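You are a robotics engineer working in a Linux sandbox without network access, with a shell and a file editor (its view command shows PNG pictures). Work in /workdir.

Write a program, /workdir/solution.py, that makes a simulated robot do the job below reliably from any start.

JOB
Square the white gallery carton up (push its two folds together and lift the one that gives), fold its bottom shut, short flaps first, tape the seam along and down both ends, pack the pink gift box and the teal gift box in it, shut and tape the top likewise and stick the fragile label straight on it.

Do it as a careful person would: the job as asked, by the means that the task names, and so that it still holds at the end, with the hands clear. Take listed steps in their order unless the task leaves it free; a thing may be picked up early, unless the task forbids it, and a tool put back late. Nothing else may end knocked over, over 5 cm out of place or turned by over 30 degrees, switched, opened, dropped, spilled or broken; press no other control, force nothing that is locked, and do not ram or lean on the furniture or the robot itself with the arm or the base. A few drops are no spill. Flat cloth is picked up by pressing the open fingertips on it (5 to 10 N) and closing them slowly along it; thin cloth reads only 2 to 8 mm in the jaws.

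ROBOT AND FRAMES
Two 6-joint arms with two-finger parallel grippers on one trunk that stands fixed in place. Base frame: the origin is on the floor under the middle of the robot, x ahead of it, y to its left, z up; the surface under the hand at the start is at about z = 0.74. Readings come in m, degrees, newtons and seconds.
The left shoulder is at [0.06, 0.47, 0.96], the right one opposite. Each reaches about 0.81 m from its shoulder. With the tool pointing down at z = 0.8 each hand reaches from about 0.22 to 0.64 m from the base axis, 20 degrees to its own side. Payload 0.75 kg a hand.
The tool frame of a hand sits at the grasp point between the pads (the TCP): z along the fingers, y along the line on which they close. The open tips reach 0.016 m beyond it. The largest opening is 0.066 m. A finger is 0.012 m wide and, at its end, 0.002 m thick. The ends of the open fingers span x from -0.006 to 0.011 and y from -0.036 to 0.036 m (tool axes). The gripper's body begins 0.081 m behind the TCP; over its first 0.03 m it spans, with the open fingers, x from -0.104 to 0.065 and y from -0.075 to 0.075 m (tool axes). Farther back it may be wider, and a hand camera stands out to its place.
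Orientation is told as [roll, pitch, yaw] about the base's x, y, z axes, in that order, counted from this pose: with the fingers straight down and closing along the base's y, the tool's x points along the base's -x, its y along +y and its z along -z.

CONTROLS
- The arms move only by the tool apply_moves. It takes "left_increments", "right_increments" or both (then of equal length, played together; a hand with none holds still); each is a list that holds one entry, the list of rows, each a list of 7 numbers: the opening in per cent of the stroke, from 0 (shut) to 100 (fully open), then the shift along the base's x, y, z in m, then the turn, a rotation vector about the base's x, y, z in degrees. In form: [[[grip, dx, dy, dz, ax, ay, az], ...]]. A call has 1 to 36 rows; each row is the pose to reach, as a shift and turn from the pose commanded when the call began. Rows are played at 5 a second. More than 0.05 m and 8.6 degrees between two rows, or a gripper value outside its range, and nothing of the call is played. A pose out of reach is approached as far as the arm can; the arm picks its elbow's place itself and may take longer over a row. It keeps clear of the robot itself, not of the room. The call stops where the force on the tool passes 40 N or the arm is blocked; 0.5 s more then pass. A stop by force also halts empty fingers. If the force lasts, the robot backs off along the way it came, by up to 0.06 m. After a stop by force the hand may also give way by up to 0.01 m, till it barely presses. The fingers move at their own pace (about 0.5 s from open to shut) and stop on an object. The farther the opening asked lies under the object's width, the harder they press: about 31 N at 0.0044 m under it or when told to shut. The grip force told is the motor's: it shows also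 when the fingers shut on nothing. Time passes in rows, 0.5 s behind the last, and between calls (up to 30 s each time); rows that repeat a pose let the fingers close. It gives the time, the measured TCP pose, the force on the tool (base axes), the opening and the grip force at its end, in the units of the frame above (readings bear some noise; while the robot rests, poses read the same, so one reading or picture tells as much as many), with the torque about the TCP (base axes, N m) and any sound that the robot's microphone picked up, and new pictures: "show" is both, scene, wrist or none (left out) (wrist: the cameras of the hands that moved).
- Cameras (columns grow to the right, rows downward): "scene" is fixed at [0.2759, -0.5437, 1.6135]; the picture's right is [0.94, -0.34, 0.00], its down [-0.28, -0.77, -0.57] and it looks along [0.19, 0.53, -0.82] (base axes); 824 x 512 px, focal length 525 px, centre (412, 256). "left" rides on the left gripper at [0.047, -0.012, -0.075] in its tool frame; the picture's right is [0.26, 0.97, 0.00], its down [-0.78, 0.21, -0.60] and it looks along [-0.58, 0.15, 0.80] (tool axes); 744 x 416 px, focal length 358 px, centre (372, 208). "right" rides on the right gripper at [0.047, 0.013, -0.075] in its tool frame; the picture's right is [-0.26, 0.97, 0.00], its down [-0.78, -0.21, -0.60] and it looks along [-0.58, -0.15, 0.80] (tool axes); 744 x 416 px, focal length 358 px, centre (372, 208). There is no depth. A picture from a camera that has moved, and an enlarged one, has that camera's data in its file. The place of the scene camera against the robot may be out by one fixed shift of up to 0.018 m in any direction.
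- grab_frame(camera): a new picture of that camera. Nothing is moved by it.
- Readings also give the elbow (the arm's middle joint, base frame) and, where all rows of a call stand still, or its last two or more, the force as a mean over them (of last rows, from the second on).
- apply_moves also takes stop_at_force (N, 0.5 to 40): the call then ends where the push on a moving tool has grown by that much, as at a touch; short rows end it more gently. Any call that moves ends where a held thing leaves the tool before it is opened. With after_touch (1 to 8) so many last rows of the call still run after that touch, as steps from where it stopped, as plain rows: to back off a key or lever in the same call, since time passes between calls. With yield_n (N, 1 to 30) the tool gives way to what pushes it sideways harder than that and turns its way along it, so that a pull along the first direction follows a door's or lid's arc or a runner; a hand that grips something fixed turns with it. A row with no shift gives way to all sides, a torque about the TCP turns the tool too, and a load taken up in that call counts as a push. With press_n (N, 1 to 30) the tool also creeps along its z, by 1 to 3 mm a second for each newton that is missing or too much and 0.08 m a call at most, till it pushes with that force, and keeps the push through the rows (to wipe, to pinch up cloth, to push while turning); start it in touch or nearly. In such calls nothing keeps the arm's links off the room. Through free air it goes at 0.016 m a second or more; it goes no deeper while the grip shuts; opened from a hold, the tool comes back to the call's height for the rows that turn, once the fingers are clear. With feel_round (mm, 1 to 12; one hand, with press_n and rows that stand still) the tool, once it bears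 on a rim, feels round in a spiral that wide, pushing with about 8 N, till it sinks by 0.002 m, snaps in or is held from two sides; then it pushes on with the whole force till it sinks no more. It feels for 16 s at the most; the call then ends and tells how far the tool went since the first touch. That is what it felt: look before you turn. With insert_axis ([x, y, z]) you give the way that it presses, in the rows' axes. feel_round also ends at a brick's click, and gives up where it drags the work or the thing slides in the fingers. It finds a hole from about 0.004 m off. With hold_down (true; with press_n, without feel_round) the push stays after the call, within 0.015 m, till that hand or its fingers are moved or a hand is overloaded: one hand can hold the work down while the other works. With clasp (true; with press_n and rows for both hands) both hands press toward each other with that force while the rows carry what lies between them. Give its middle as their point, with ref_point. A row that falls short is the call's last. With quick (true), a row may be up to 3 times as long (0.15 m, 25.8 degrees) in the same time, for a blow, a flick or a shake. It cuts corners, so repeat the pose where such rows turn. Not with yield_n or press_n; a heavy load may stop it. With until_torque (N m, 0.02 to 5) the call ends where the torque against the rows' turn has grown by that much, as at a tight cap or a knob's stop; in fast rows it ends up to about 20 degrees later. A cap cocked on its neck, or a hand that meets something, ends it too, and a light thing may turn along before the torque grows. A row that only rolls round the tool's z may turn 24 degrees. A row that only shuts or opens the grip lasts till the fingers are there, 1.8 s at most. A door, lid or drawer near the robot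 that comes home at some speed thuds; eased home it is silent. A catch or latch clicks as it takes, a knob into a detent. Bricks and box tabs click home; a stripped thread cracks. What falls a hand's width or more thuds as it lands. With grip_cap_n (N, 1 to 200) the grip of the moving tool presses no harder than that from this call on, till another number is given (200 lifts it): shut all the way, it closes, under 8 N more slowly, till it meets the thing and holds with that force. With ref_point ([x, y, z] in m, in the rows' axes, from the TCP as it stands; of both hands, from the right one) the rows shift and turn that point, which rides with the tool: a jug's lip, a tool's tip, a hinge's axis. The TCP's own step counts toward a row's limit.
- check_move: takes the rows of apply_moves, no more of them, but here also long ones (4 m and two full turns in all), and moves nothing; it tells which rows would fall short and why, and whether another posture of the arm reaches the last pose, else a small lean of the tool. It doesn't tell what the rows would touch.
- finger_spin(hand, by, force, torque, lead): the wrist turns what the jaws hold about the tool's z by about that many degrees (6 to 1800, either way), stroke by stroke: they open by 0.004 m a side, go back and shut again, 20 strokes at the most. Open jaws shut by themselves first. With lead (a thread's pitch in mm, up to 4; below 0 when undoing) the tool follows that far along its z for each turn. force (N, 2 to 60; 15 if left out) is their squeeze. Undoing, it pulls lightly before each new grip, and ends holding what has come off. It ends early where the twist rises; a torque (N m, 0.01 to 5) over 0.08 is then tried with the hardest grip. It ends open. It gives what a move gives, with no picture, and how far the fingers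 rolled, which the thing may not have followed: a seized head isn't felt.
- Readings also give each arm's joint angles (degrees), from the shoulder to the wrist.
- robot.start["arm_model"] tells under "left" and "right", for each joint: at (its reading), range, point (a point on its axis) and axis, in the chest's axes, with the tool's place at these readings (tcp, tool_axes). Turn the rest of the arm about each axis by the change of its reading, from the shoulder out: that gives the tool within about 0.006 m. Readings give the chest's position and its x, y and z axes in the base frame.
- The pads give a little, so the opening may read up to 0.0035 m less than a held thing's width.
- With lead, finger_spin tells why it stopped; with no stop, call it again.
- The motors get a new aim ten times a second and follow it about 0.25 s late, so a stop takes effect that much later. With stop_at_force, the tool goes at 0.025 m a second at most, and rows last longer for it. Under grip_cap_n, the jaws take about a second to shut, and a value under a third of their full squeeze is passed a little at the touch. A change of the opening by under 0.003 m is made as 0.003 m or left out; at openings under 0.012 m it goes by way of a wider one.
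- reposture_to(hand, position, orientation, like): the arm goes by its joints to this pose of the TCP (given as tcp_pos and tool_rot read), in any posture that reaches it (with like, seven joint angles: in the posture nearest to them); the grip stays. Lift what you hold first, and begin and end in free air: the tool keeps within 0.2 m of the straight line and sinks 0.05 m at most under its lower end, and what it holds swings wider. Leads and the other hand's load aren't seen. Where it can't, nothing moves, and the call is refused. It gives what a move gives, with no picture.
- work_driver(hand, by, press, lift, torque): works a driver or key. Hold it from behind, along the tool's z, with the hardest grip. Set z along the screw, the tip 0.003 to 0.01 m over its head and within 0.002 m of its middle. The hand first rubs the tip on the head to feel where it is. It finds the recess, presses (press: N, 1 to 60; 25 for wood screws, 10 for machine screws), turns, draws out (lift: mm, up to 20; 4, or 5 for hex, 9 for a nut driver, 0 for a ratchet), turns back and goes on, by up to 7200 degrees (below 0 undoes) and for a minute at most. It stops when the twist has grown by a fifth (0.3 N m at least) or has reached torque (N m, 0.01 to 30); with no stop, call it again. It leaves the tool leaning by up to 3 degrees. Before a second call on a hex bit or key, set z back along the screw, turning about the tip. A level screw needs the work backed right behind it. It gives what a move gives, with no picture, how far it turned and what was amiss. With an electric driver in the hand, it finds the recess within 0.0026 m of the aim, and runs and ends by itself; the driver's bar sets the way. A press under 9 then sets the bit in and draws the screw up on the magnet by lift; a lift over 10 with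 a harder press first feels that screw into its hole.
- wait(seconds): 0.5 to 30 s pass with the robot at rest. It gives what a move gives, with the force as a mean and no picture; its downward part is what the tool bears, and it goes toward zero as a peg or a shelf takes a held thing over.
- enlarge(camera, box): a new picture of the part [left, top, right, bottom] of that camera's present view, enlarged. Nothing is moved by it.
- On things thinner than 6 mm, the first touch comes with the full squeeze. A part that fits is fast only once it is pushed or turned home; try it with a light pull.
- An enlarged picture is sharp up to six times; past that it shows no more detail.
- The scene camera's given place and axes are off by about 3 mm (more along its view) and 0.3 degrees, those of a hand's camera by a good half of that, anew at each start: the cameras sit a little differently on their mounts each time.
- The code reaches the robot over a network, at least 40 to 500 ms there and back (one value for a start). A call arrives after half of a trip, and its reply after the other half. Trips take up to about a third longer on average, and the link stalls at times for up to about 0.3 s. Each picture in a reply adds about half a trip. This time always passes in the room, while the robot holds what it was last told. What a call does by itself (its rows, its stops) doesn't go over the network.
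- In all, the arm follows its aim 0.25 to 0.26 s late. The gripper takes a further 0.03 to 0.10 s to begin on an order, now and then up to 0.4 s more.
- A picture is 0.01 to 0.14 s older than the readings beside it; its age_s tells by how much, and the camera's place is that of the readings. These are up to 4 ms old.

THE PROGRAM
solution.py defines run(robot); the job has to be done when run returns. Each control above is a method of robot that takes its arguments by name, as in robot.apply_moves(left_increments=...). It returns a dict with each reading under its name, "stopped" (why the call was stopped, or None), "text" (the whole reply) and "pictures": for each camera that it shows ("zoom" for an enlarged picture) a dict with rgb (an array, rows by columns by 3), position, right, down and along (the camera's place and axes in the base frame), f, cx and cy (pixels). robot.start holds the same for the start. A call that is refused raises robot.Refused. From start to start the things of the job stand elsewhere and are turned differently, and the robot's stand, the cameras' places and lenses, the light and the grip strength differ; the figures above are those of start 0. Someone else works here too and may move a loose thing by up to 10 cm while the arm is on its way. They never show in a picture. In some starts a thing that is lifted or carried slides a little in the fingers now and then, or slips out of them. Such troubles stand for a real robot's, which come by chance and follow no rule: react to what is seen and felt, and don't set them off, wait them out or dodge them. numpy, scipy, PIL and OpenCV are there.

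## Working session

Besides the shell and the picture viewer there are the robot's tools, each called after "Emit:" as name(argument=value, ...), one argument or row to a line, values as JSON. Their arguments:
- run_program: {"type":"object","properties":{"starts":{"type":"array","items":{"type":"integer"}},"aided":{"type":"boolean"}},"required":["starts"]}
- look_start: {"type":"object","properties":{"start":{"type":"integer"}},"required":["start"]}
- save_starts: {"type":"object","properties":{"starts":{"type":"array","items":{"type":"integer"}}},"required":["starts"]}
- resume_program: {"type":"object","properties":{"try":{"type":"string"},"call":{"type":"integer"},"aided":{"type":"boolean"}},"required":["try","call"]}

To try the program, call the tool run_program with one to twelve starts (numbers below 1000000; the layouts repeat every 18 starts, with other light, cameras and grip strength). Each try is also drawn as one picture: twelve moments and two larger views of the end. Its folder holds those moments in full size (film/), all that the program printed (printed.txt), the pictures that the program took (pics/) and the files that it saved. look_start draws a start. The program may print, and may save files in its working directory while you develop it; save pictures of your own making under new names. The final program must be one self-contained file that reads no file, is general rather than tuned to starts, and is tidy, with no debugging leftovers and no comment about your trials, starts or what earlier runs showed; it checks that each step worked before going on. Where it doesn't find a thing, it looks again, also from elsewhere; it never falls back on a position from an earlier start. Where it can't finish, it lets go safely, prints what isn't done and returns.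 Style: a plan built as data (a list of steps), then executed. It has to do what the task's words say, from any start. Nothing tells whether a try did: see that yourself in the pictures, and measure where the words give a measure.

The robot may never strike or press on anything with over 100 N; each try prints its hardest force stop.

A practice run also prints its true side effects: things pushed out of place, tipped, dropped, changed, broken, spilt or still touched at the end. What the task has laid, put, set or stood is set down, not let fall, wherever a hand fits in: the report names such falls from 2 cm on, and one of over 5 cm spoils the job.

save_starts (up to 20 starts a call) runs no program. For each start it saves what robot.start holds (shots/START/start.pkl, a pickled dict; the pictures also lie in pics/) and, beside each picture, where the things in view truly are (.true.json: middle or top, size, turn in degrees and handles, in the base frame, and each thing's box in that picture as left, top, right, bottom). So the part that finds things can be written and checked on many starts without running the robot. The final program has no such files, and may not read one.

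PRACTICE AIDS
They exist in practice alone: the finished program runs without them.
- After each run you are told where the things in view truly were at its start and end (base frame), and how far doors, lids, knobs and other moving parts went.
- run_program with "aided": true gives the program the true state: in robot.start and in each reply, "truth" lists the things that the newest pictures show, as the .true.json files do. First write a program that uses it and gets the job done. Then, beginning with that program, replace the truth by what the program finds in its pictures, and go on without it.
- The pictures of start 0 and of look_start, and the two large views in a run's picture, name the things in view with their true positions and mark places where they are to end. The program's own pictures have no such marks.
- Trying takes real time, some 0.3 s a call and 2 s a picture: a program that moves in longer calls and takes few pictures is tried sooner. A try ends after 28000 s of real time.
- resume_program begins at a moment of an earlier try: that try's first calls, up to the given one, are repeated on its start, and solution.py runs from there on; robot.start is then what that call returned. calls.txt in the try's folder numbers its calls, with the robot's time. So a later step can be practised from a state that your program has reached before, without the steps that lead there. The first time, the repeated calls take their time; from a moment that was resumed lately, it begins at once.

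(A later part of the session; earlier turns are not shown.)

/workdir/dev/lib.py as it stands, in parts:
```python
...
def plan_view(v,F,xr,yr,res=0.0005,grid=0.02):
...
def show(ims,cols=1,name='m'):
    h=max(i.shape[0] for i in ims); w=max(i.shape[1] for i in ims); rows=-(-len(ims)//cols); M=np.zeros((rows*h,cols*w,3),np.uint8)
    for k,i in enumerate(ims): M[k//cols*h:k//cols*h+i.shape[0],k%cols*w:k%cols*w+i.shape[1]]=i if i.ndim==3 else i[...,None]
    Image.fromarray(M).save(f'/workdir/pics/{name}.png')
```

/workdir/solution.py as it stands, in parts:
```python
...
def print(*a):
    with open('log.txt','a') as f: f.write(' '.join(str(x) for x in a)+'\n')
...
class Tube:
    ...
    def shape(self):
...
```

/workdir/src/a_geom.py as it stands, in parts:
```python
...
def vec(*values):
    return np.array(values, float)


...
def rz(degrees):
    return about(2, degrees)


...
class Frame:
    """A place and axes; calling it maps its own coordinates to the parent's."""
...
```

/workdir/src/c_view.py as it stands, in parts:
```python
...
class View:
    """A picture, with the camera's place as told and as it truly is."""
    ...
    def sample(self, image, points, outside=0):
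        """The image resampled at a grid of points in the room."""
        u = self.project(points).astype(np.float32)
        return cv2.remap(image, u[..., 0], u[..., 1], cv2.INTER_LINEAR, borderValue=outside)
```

View /workdir/pics/m.png

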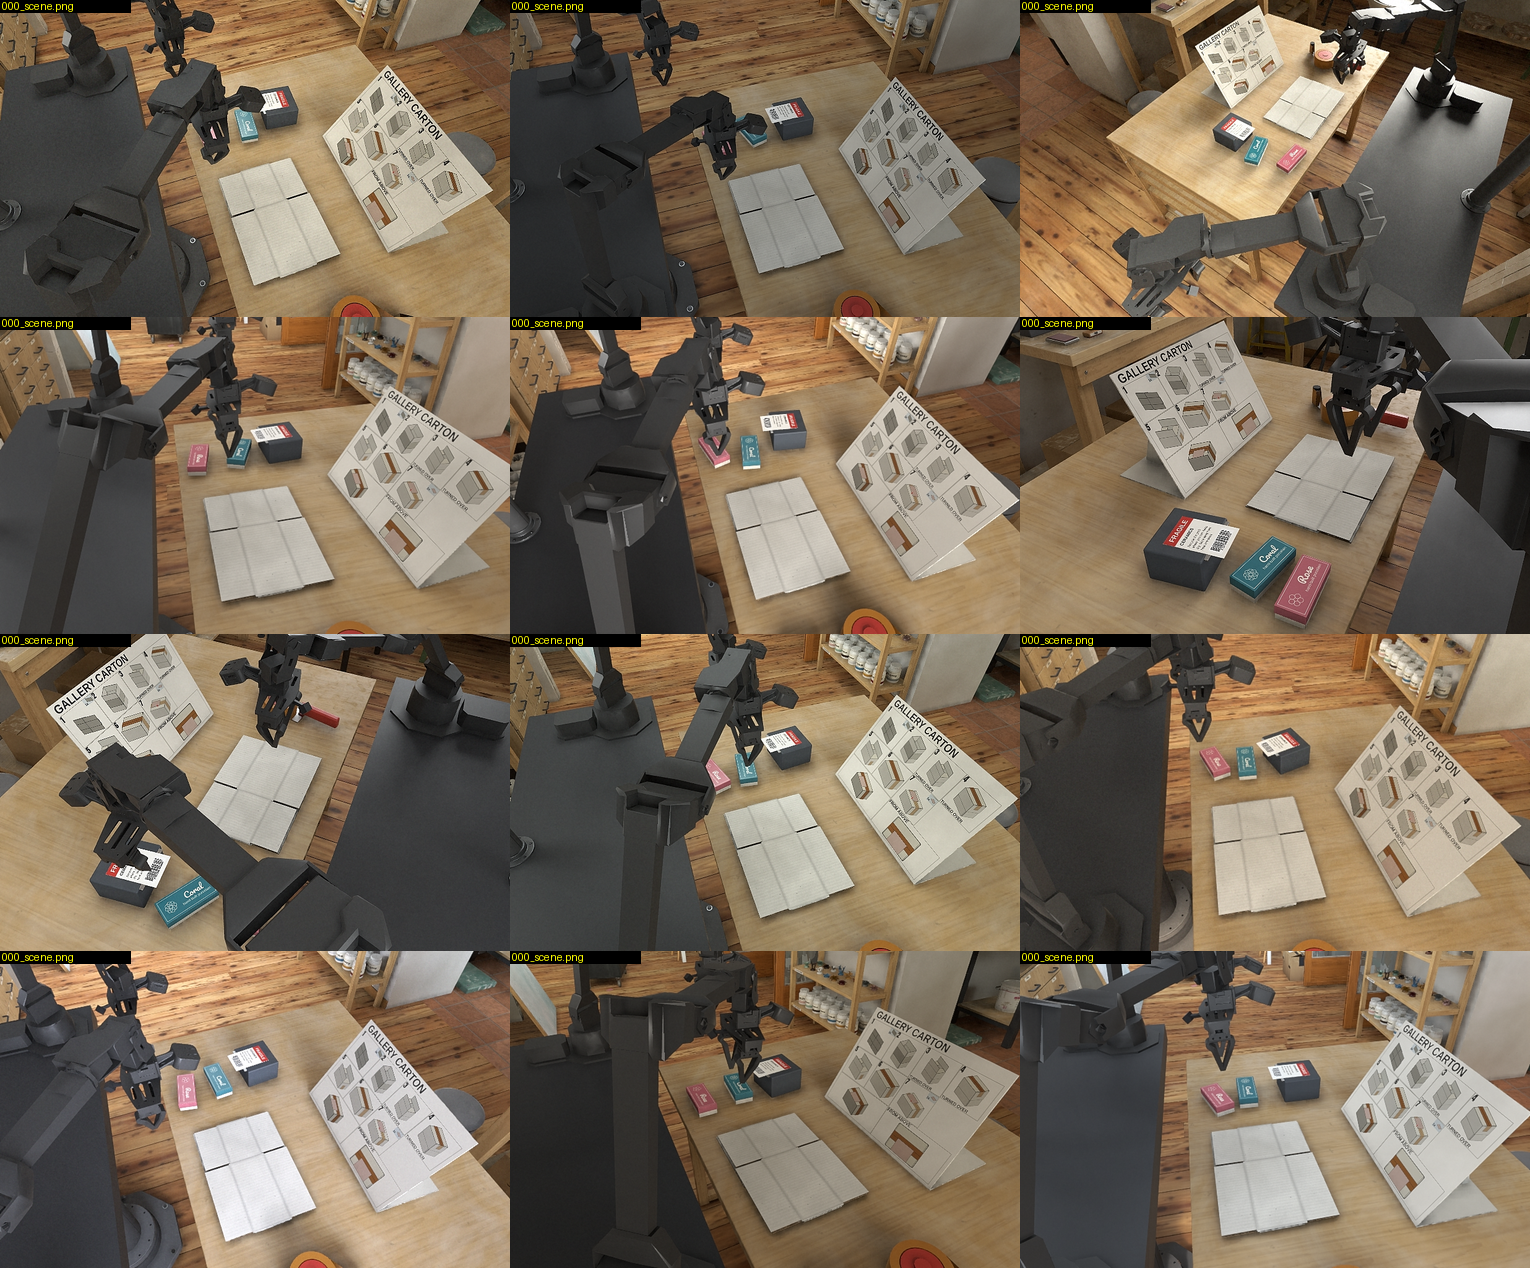

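```bash
cd /workdir; cat > dev/t.py <<'E'
exec(open('/workdir/dev/lib.py').read())
D=pickle.load(open('/workdir/runs/020_start2/data.pkl','rb'))
print([(d['cam'],d['pic']['rgb'].shape) for d in D][-4:], D[-1]['pic'].keys(), D[0]['pic']['f'],D[15]['pic']['f'])
show([cv2.resize(d['pic']['rgb'],(372,208)) for d in D[:28:2]+D[-2:]],4)
for s in range(18):
    st=pickle.load(open(f'/workdir/shots/{s}/start.pkl','rb')); p=st['pictures']['scene']
    print(s,np.round(p['position'],2),np.round(p['along'],2),p['f'],p['rgb'].shape[:2],st['pictures']['left']['f'],st['pictures']['left']['rgb'].shape[:2],np.round(st['left_tcp_pos'],2),np.round(st['right_tcp_pos'],2))
E
python3 dev/t.py; grep -n "def experiment" -A25 runs/020_start2/solution.py | head -40
```

```text
[('right', (416, 744, 3)), ('right', (416, 744, 3)), ('right', (416, 744, 3)), ('scene', (512, 824, 3))] dict_keys(['position', 'right', 'down', 'along', 'f', 'cx', 'cy', 'age_s', 'rgb']) 486.3 358.4
0 [ 0.28 -0.54  1.61] [ 0.19  0.53 -0.82] 524.9 (512, 824) 358.4 (416, 744) [0.32 0.16 1.04] [ 0.33 -0.12  1.04]
1 [ 0.25 -0.94  1.8 ] [ 0.21  0.65 -0.73] 703.4 (512, 824) 358.4 (416, 744) [0.28 0.09 1.07] [ 0.36 -0.21  0.99]
2 [0.08 0.76 1.71] [ 0.33 -0.51 -0.8 ] 486.3 (512, 824) 358.4 (416, 744) [0.32 0.72 1.05] [ 0.33 -0.11  1.04]
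3 [ 0.27 -0.7   1.4 ] [ 0.18  0.78 -0.6 ] 587.0 (512, 824) 358.4 (416, 744) [0.4  0.28 1.06] [ 0.35 -0.03  0.98]
4 [ 0.23 -0.62  1.55] [ 0.2   0.64 -0.74] 552.0 (512, 824) 358.4 (416, 744) [0.31 0.16 1.04] [ 0.28 -0.07  1.05]
5 [0.15 0.61 1.37] [ 0.37 -0.72 -0.59] 703.4 (512, 824) 358.4 (416, 744) [0.27 0.11 1.07] [ 0.27 -0.11  1.06]
6 [ 0.33 -0.49  1.59] [ 0.16  0.58 -0.8 ] 534.1 (512, 824) 358.4 (416, 744) [0.39 0.29 1.07] [ 0.28 -0.06  1.07]
7 [-0.05  0.43  1.6 ] [ 0.48 -0.38 -0.8 ] 577.7 (512, 824) 358.4 (416, 744) [0.39 0.36 1.07] [ 0.35 -0.02  1.02]
8 [0.16 0.56 1.58] [ 0.25 -0.58 -0.77] 655.9 (512, 824) 358.4 (416, 744) [0.44 0.3  1.01] [ 0.35 -0.03  1.03]
9 [ 0.32 -0.77  1.41] [ 0.22  0.76 -0.61] 572.6 (512, 824) 358.4 (416, 744) [0.33 0.11 1.01] [ 0.4  -0.14  0.97]
10 [0.2  0.59 1.49] [ 0.29 -0.65 -0.7 ] 657.2 (512, 824) 358.4 (416, 744) [0.26 0.13 1.08] [ 0.33 -0.12  1.02]
11 [ 0.2  -0.62  1.52] [ 0.23  0.65 -0.72] 550.7 (512, 824) 358.4 (416, 744) [0.37 0.19 1.03] [ 0.35 -0.06  1.04]
12 [ 0.31 -0.62  1.59] [ 0.19  0.59 -0.79] 544.2 (512, 824) 358.4 (416, 744) [0.32 0.14 1.03] [ 0.34 -0.11  1.04]
13 [ 0.36 -0.78  1.5 ] [ 0.13  0.7  -0.7 ] 575.6 (512, 824) 358.4 (416, 744) [0.28 0.07 1.07] [ 0.32 -0.16  1.08]
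14 [ 0.38 -0.61  1.6 ] [ 0.21  0.56 -0.8 ] 540.4 (512, 824) 358.4 (416, 744) [0.32 0.15 1.03] [ 0.32 -0.14  1.05]
15 [ 0.09 -0.74  1.39] [ 0.35  0.73 -0.59] 588.5 (512, 824) 358.4 (416, 744) [0.37 0.19 1.02] [ 0.34 -0.1   0.99]
16 [0.09 0.47 1.63] [ 0.33 -0.49 -0.81] 611.5 (512, 824) 358.4 (416, 744) [0.45 0.33 1.01] [ 0.35 -0.05  0.99]
17 [ 0.31 -0.75  1.37] [ 0.17  0.8  -0.58] 588.0 (512, 824) 358.4 (416, 744) [0.36 0.2  1.01] [ 0.34 -0.09  1.03]
```

View /workdir/pics/m.png

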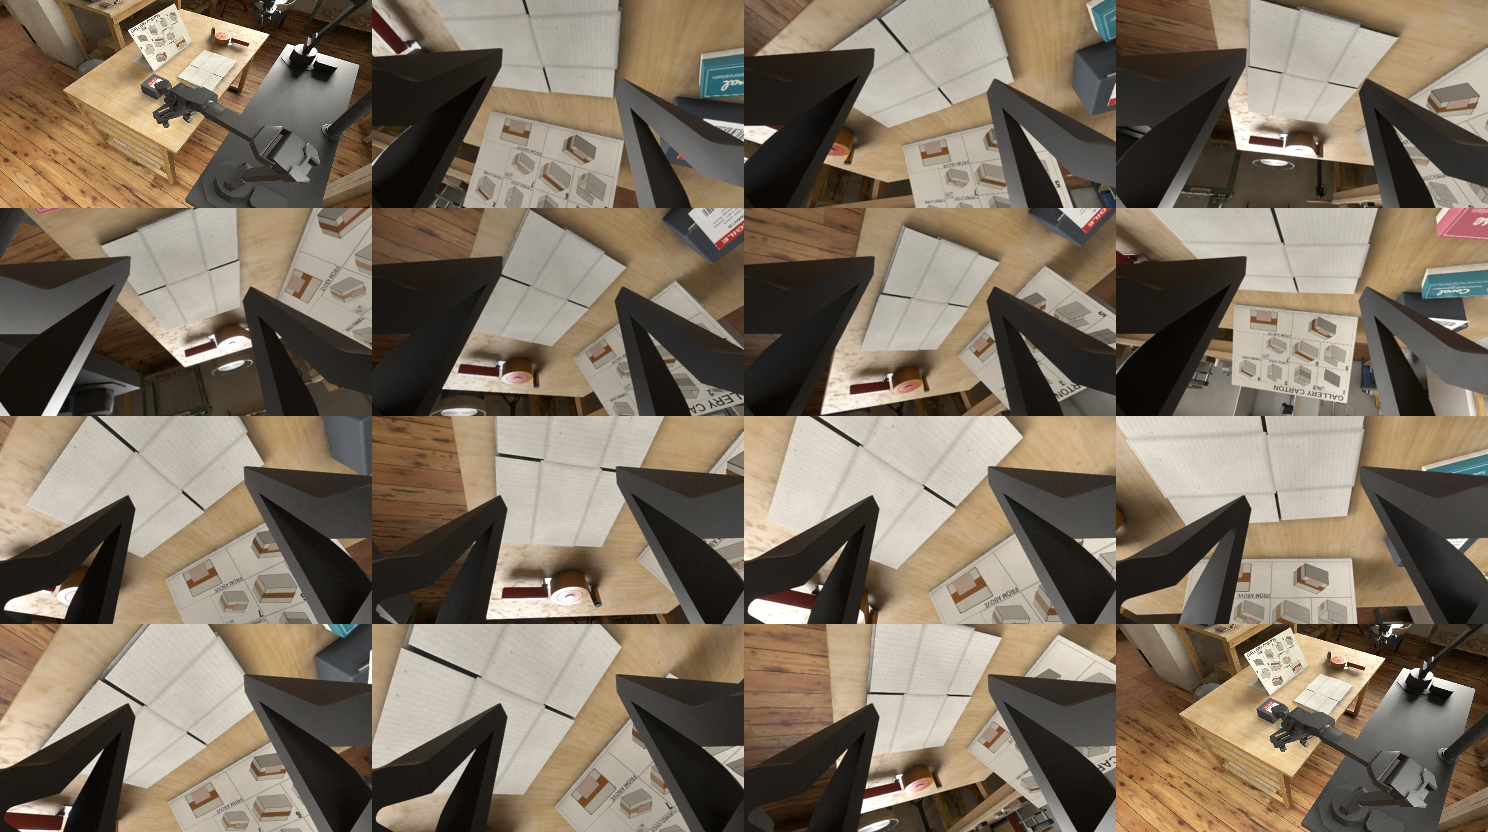

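```bash
cd /workdir; cat > dev/t.py <<'E'
exec(open('/workdir/dev/lib.py').read())
def truth(s):
    T={}
    for x in sorted(glob.glob(f'/workdir/shots/{s}/pics/*.true.json')):
        d=json.load(open(x))
        for t in (d if isinstance(d,list) else d.get('things',d)): T[t['name']]=t
    return T
ims=[]
for s in range(18):
    st=pickle.load(open(f'/workdir/shots/{s}/start.pkl','rb')); T=truth(s); v=View(st['pictures']['scene'])
    c=np.array(T['white gallery carton']['centre']); out=f'{s:2}'
    def stat(F,hx,hy):
        P=F(np.stack([*np.meshgrid(np.linspace(-hx,hx,15),np.linspace(-hy,hy,15)),np.zeros((15,15))],-1)); p=v.sample(v.rgb,P).reshape(-1,3).astype(float)+4; p=p[p.max(1)>70]
        if len(p)<30: return ' |'+' '*14
        l=np.log(p); return f' |{np.median(p.mean(1)):4.0f}{100*np.median(l[:,0]-l[:,2]):5.0f}{100*np.median(l[:,1]-(l[:,0]+l[:,2])/2):5.0f}'
    out+=stat(Frame(c+vec(0,-0.07,0.008)),0.1,0.15)+stat(Frame(c+vec(0.17,-0.07,0)),0.025,0.15)
    for n in ('pink gift box','teal gift box'):
        out+=stat(Frame(vec(*T[n]['centre'][:2],0.774),rz(T[n]['yaw'])),0.05,0.018) if n in T else ' |'+' '*14
    print(out, [k for k in T if 'gallery' not in k and 'gift' not in k and 'label' not in k], T.get('carton leaflet',{}).get('centre'),T.get('carton leaflet',{}).get('yaw'),c[:2])
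    ims.append(plan_view(v,Frame(c*vec(1,1,0)+Z*0.75,rz(-90)),(-0.42,0.55),(-0.25,0.35),0.0028,0))
show(ims,4)
E
python3 dev/t.py
```

```text
 0 | 197   12    3 | 154   48    8 | 201   18  -11 | 157  -29   12 [] None None [ 0.47  -0.123]Traceback (most recent call last):
  File "/workdir/dev/t.py", line 11, in <module>
    c=np.array(T['white gallery carton']['centre']); out=f'{s:2}'
               ~^^^^^^^^^^^^^^^^^^^^^^^^
KeyError: 'white gallery carton'
```

View /workdir/pics/m.png

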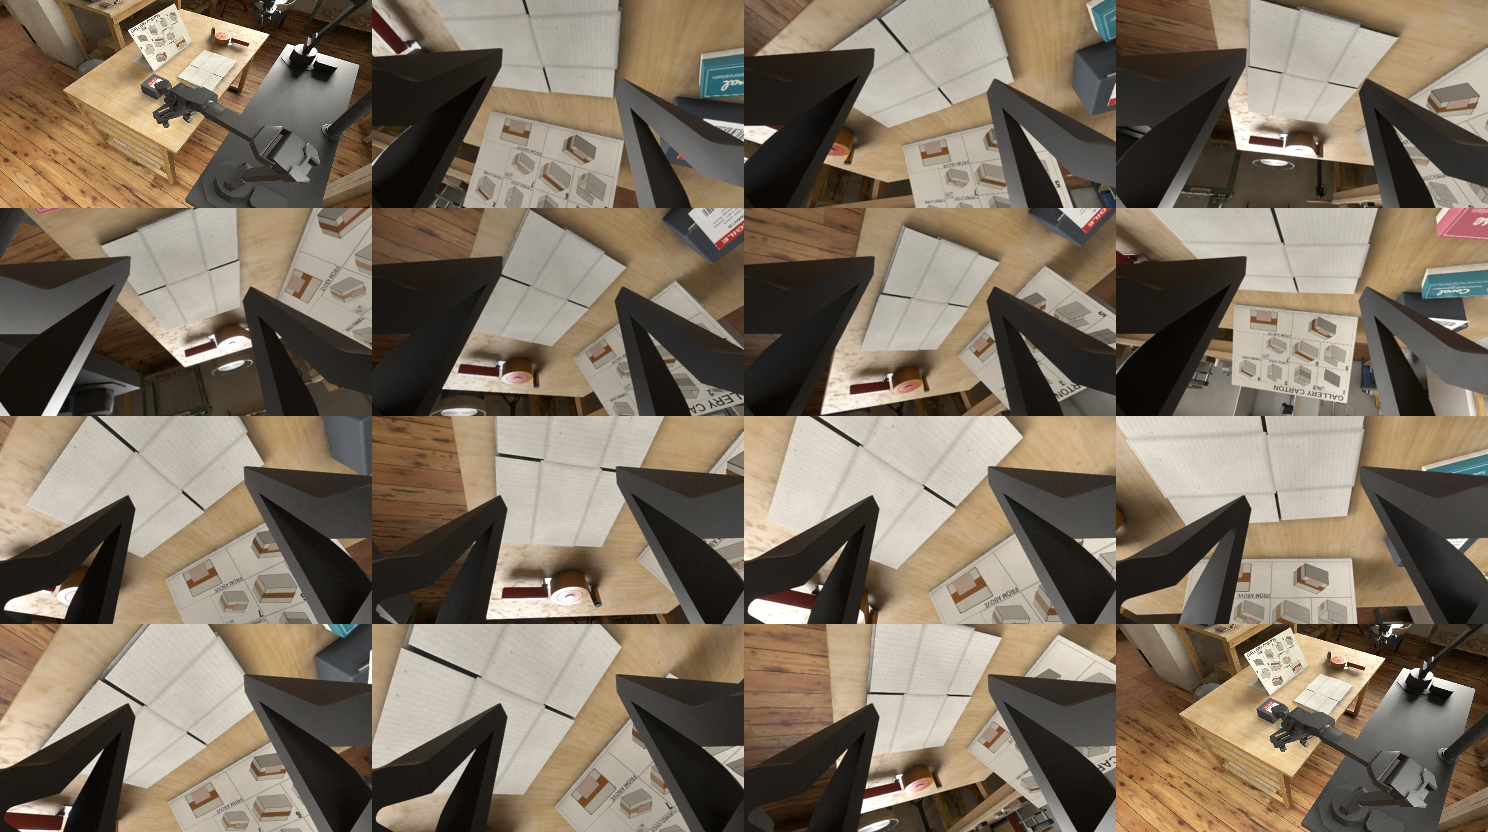

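```bash
cd /workdir; sed -i "s/c=np.array(T\['white gallery carton'\]\['centre'\]);/c=np.array(T['white gallery carton back wall']['centre'])+vec(0,0.14,-0.009);/" dev/t.py; python3 dev/t.py
```

```text
 0 | 197   12    3 | 154   48    8 | 201   18  -11 | 157  -29   12 [] None None [ 0.47  -0.123]
 1 | 149    4    2 | 114   40    7 |               | 101  -42   14 [] None None [ 0.52 -0.17]
 2 | 228   10    3 | 191   40    6 | 164   48  -29 | 123  -66   30 [] None None [ 0.52 -0.12]
 3 | 181    8    1 | 142   44    6 | 137   41  -27 | 108  -44   17 [] None None [ 0.42 -0.02]
 4 | 194    9    1 | 145   47    6 | 127   36  -23 | 129  -44   16 [] None None [ 0.419 -0.072]
 5 | 168    9    1 | 134   43    5 | 118   47  -32 |  92  -63   24 [] None None [ 0.42 -0.12]
 6 | 199   -7    3 | 158   26    6 | 226    2  -10 | 200  -31    7 [] None None [ 0.47 -0.02]
 7 | 182   18    3 | 146   53    7 | 129   59  -32 |  97  -52   26 [] None None [ 0.42 -0.02]
 8 | 190    6    2 | 151   42    6 |  72   -1    1 | 103  -75   28 [] None None [ 0.42 -0.02]
 9 | 158    4    2 | 120   44    7 | 111   42  -29 |  87  -57   22 [] None None [ 0.47 -0.12]
10 | 192    3    1 | 156   34    4 | 130   43  -34 |  99  -74   25 [] None None [ 0.47 -0.07]
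11 | 190    7    3 | 151   42    8 | 174   25  -14 | 138  -39   16 [] None None [ 0.42 -0.07]
12 | 203   10    3 | 157   45    8 | 210   19  -11 | 165  -29   13 [] None None [ 0.466 -0.122]
13 | 191   16    2 | 145   54    8 | 139   48  -26 | 110  -42   19 [] None None [ 0.42 -0.17]
14 | 236   -1   -1 | 179   33    3 | 182   24  -23 | 154  -42   11 [] None None [ 0.52 -0.12]
15 | 142   15    3 | 108   55    8 | 103   53  -31 |  81  -52   23 [] None None [ 0.42 -0.12]
16 | 186   16    1 | 150   51    5 | 130   38  -17 | 102  -42   19 [] None None [ 0.42 -0.02]
17 | 195    1    1 | 151   36    5 | 141   32  -26 | 121  -50   16 [] None None [ 0.42 -0.07]
```

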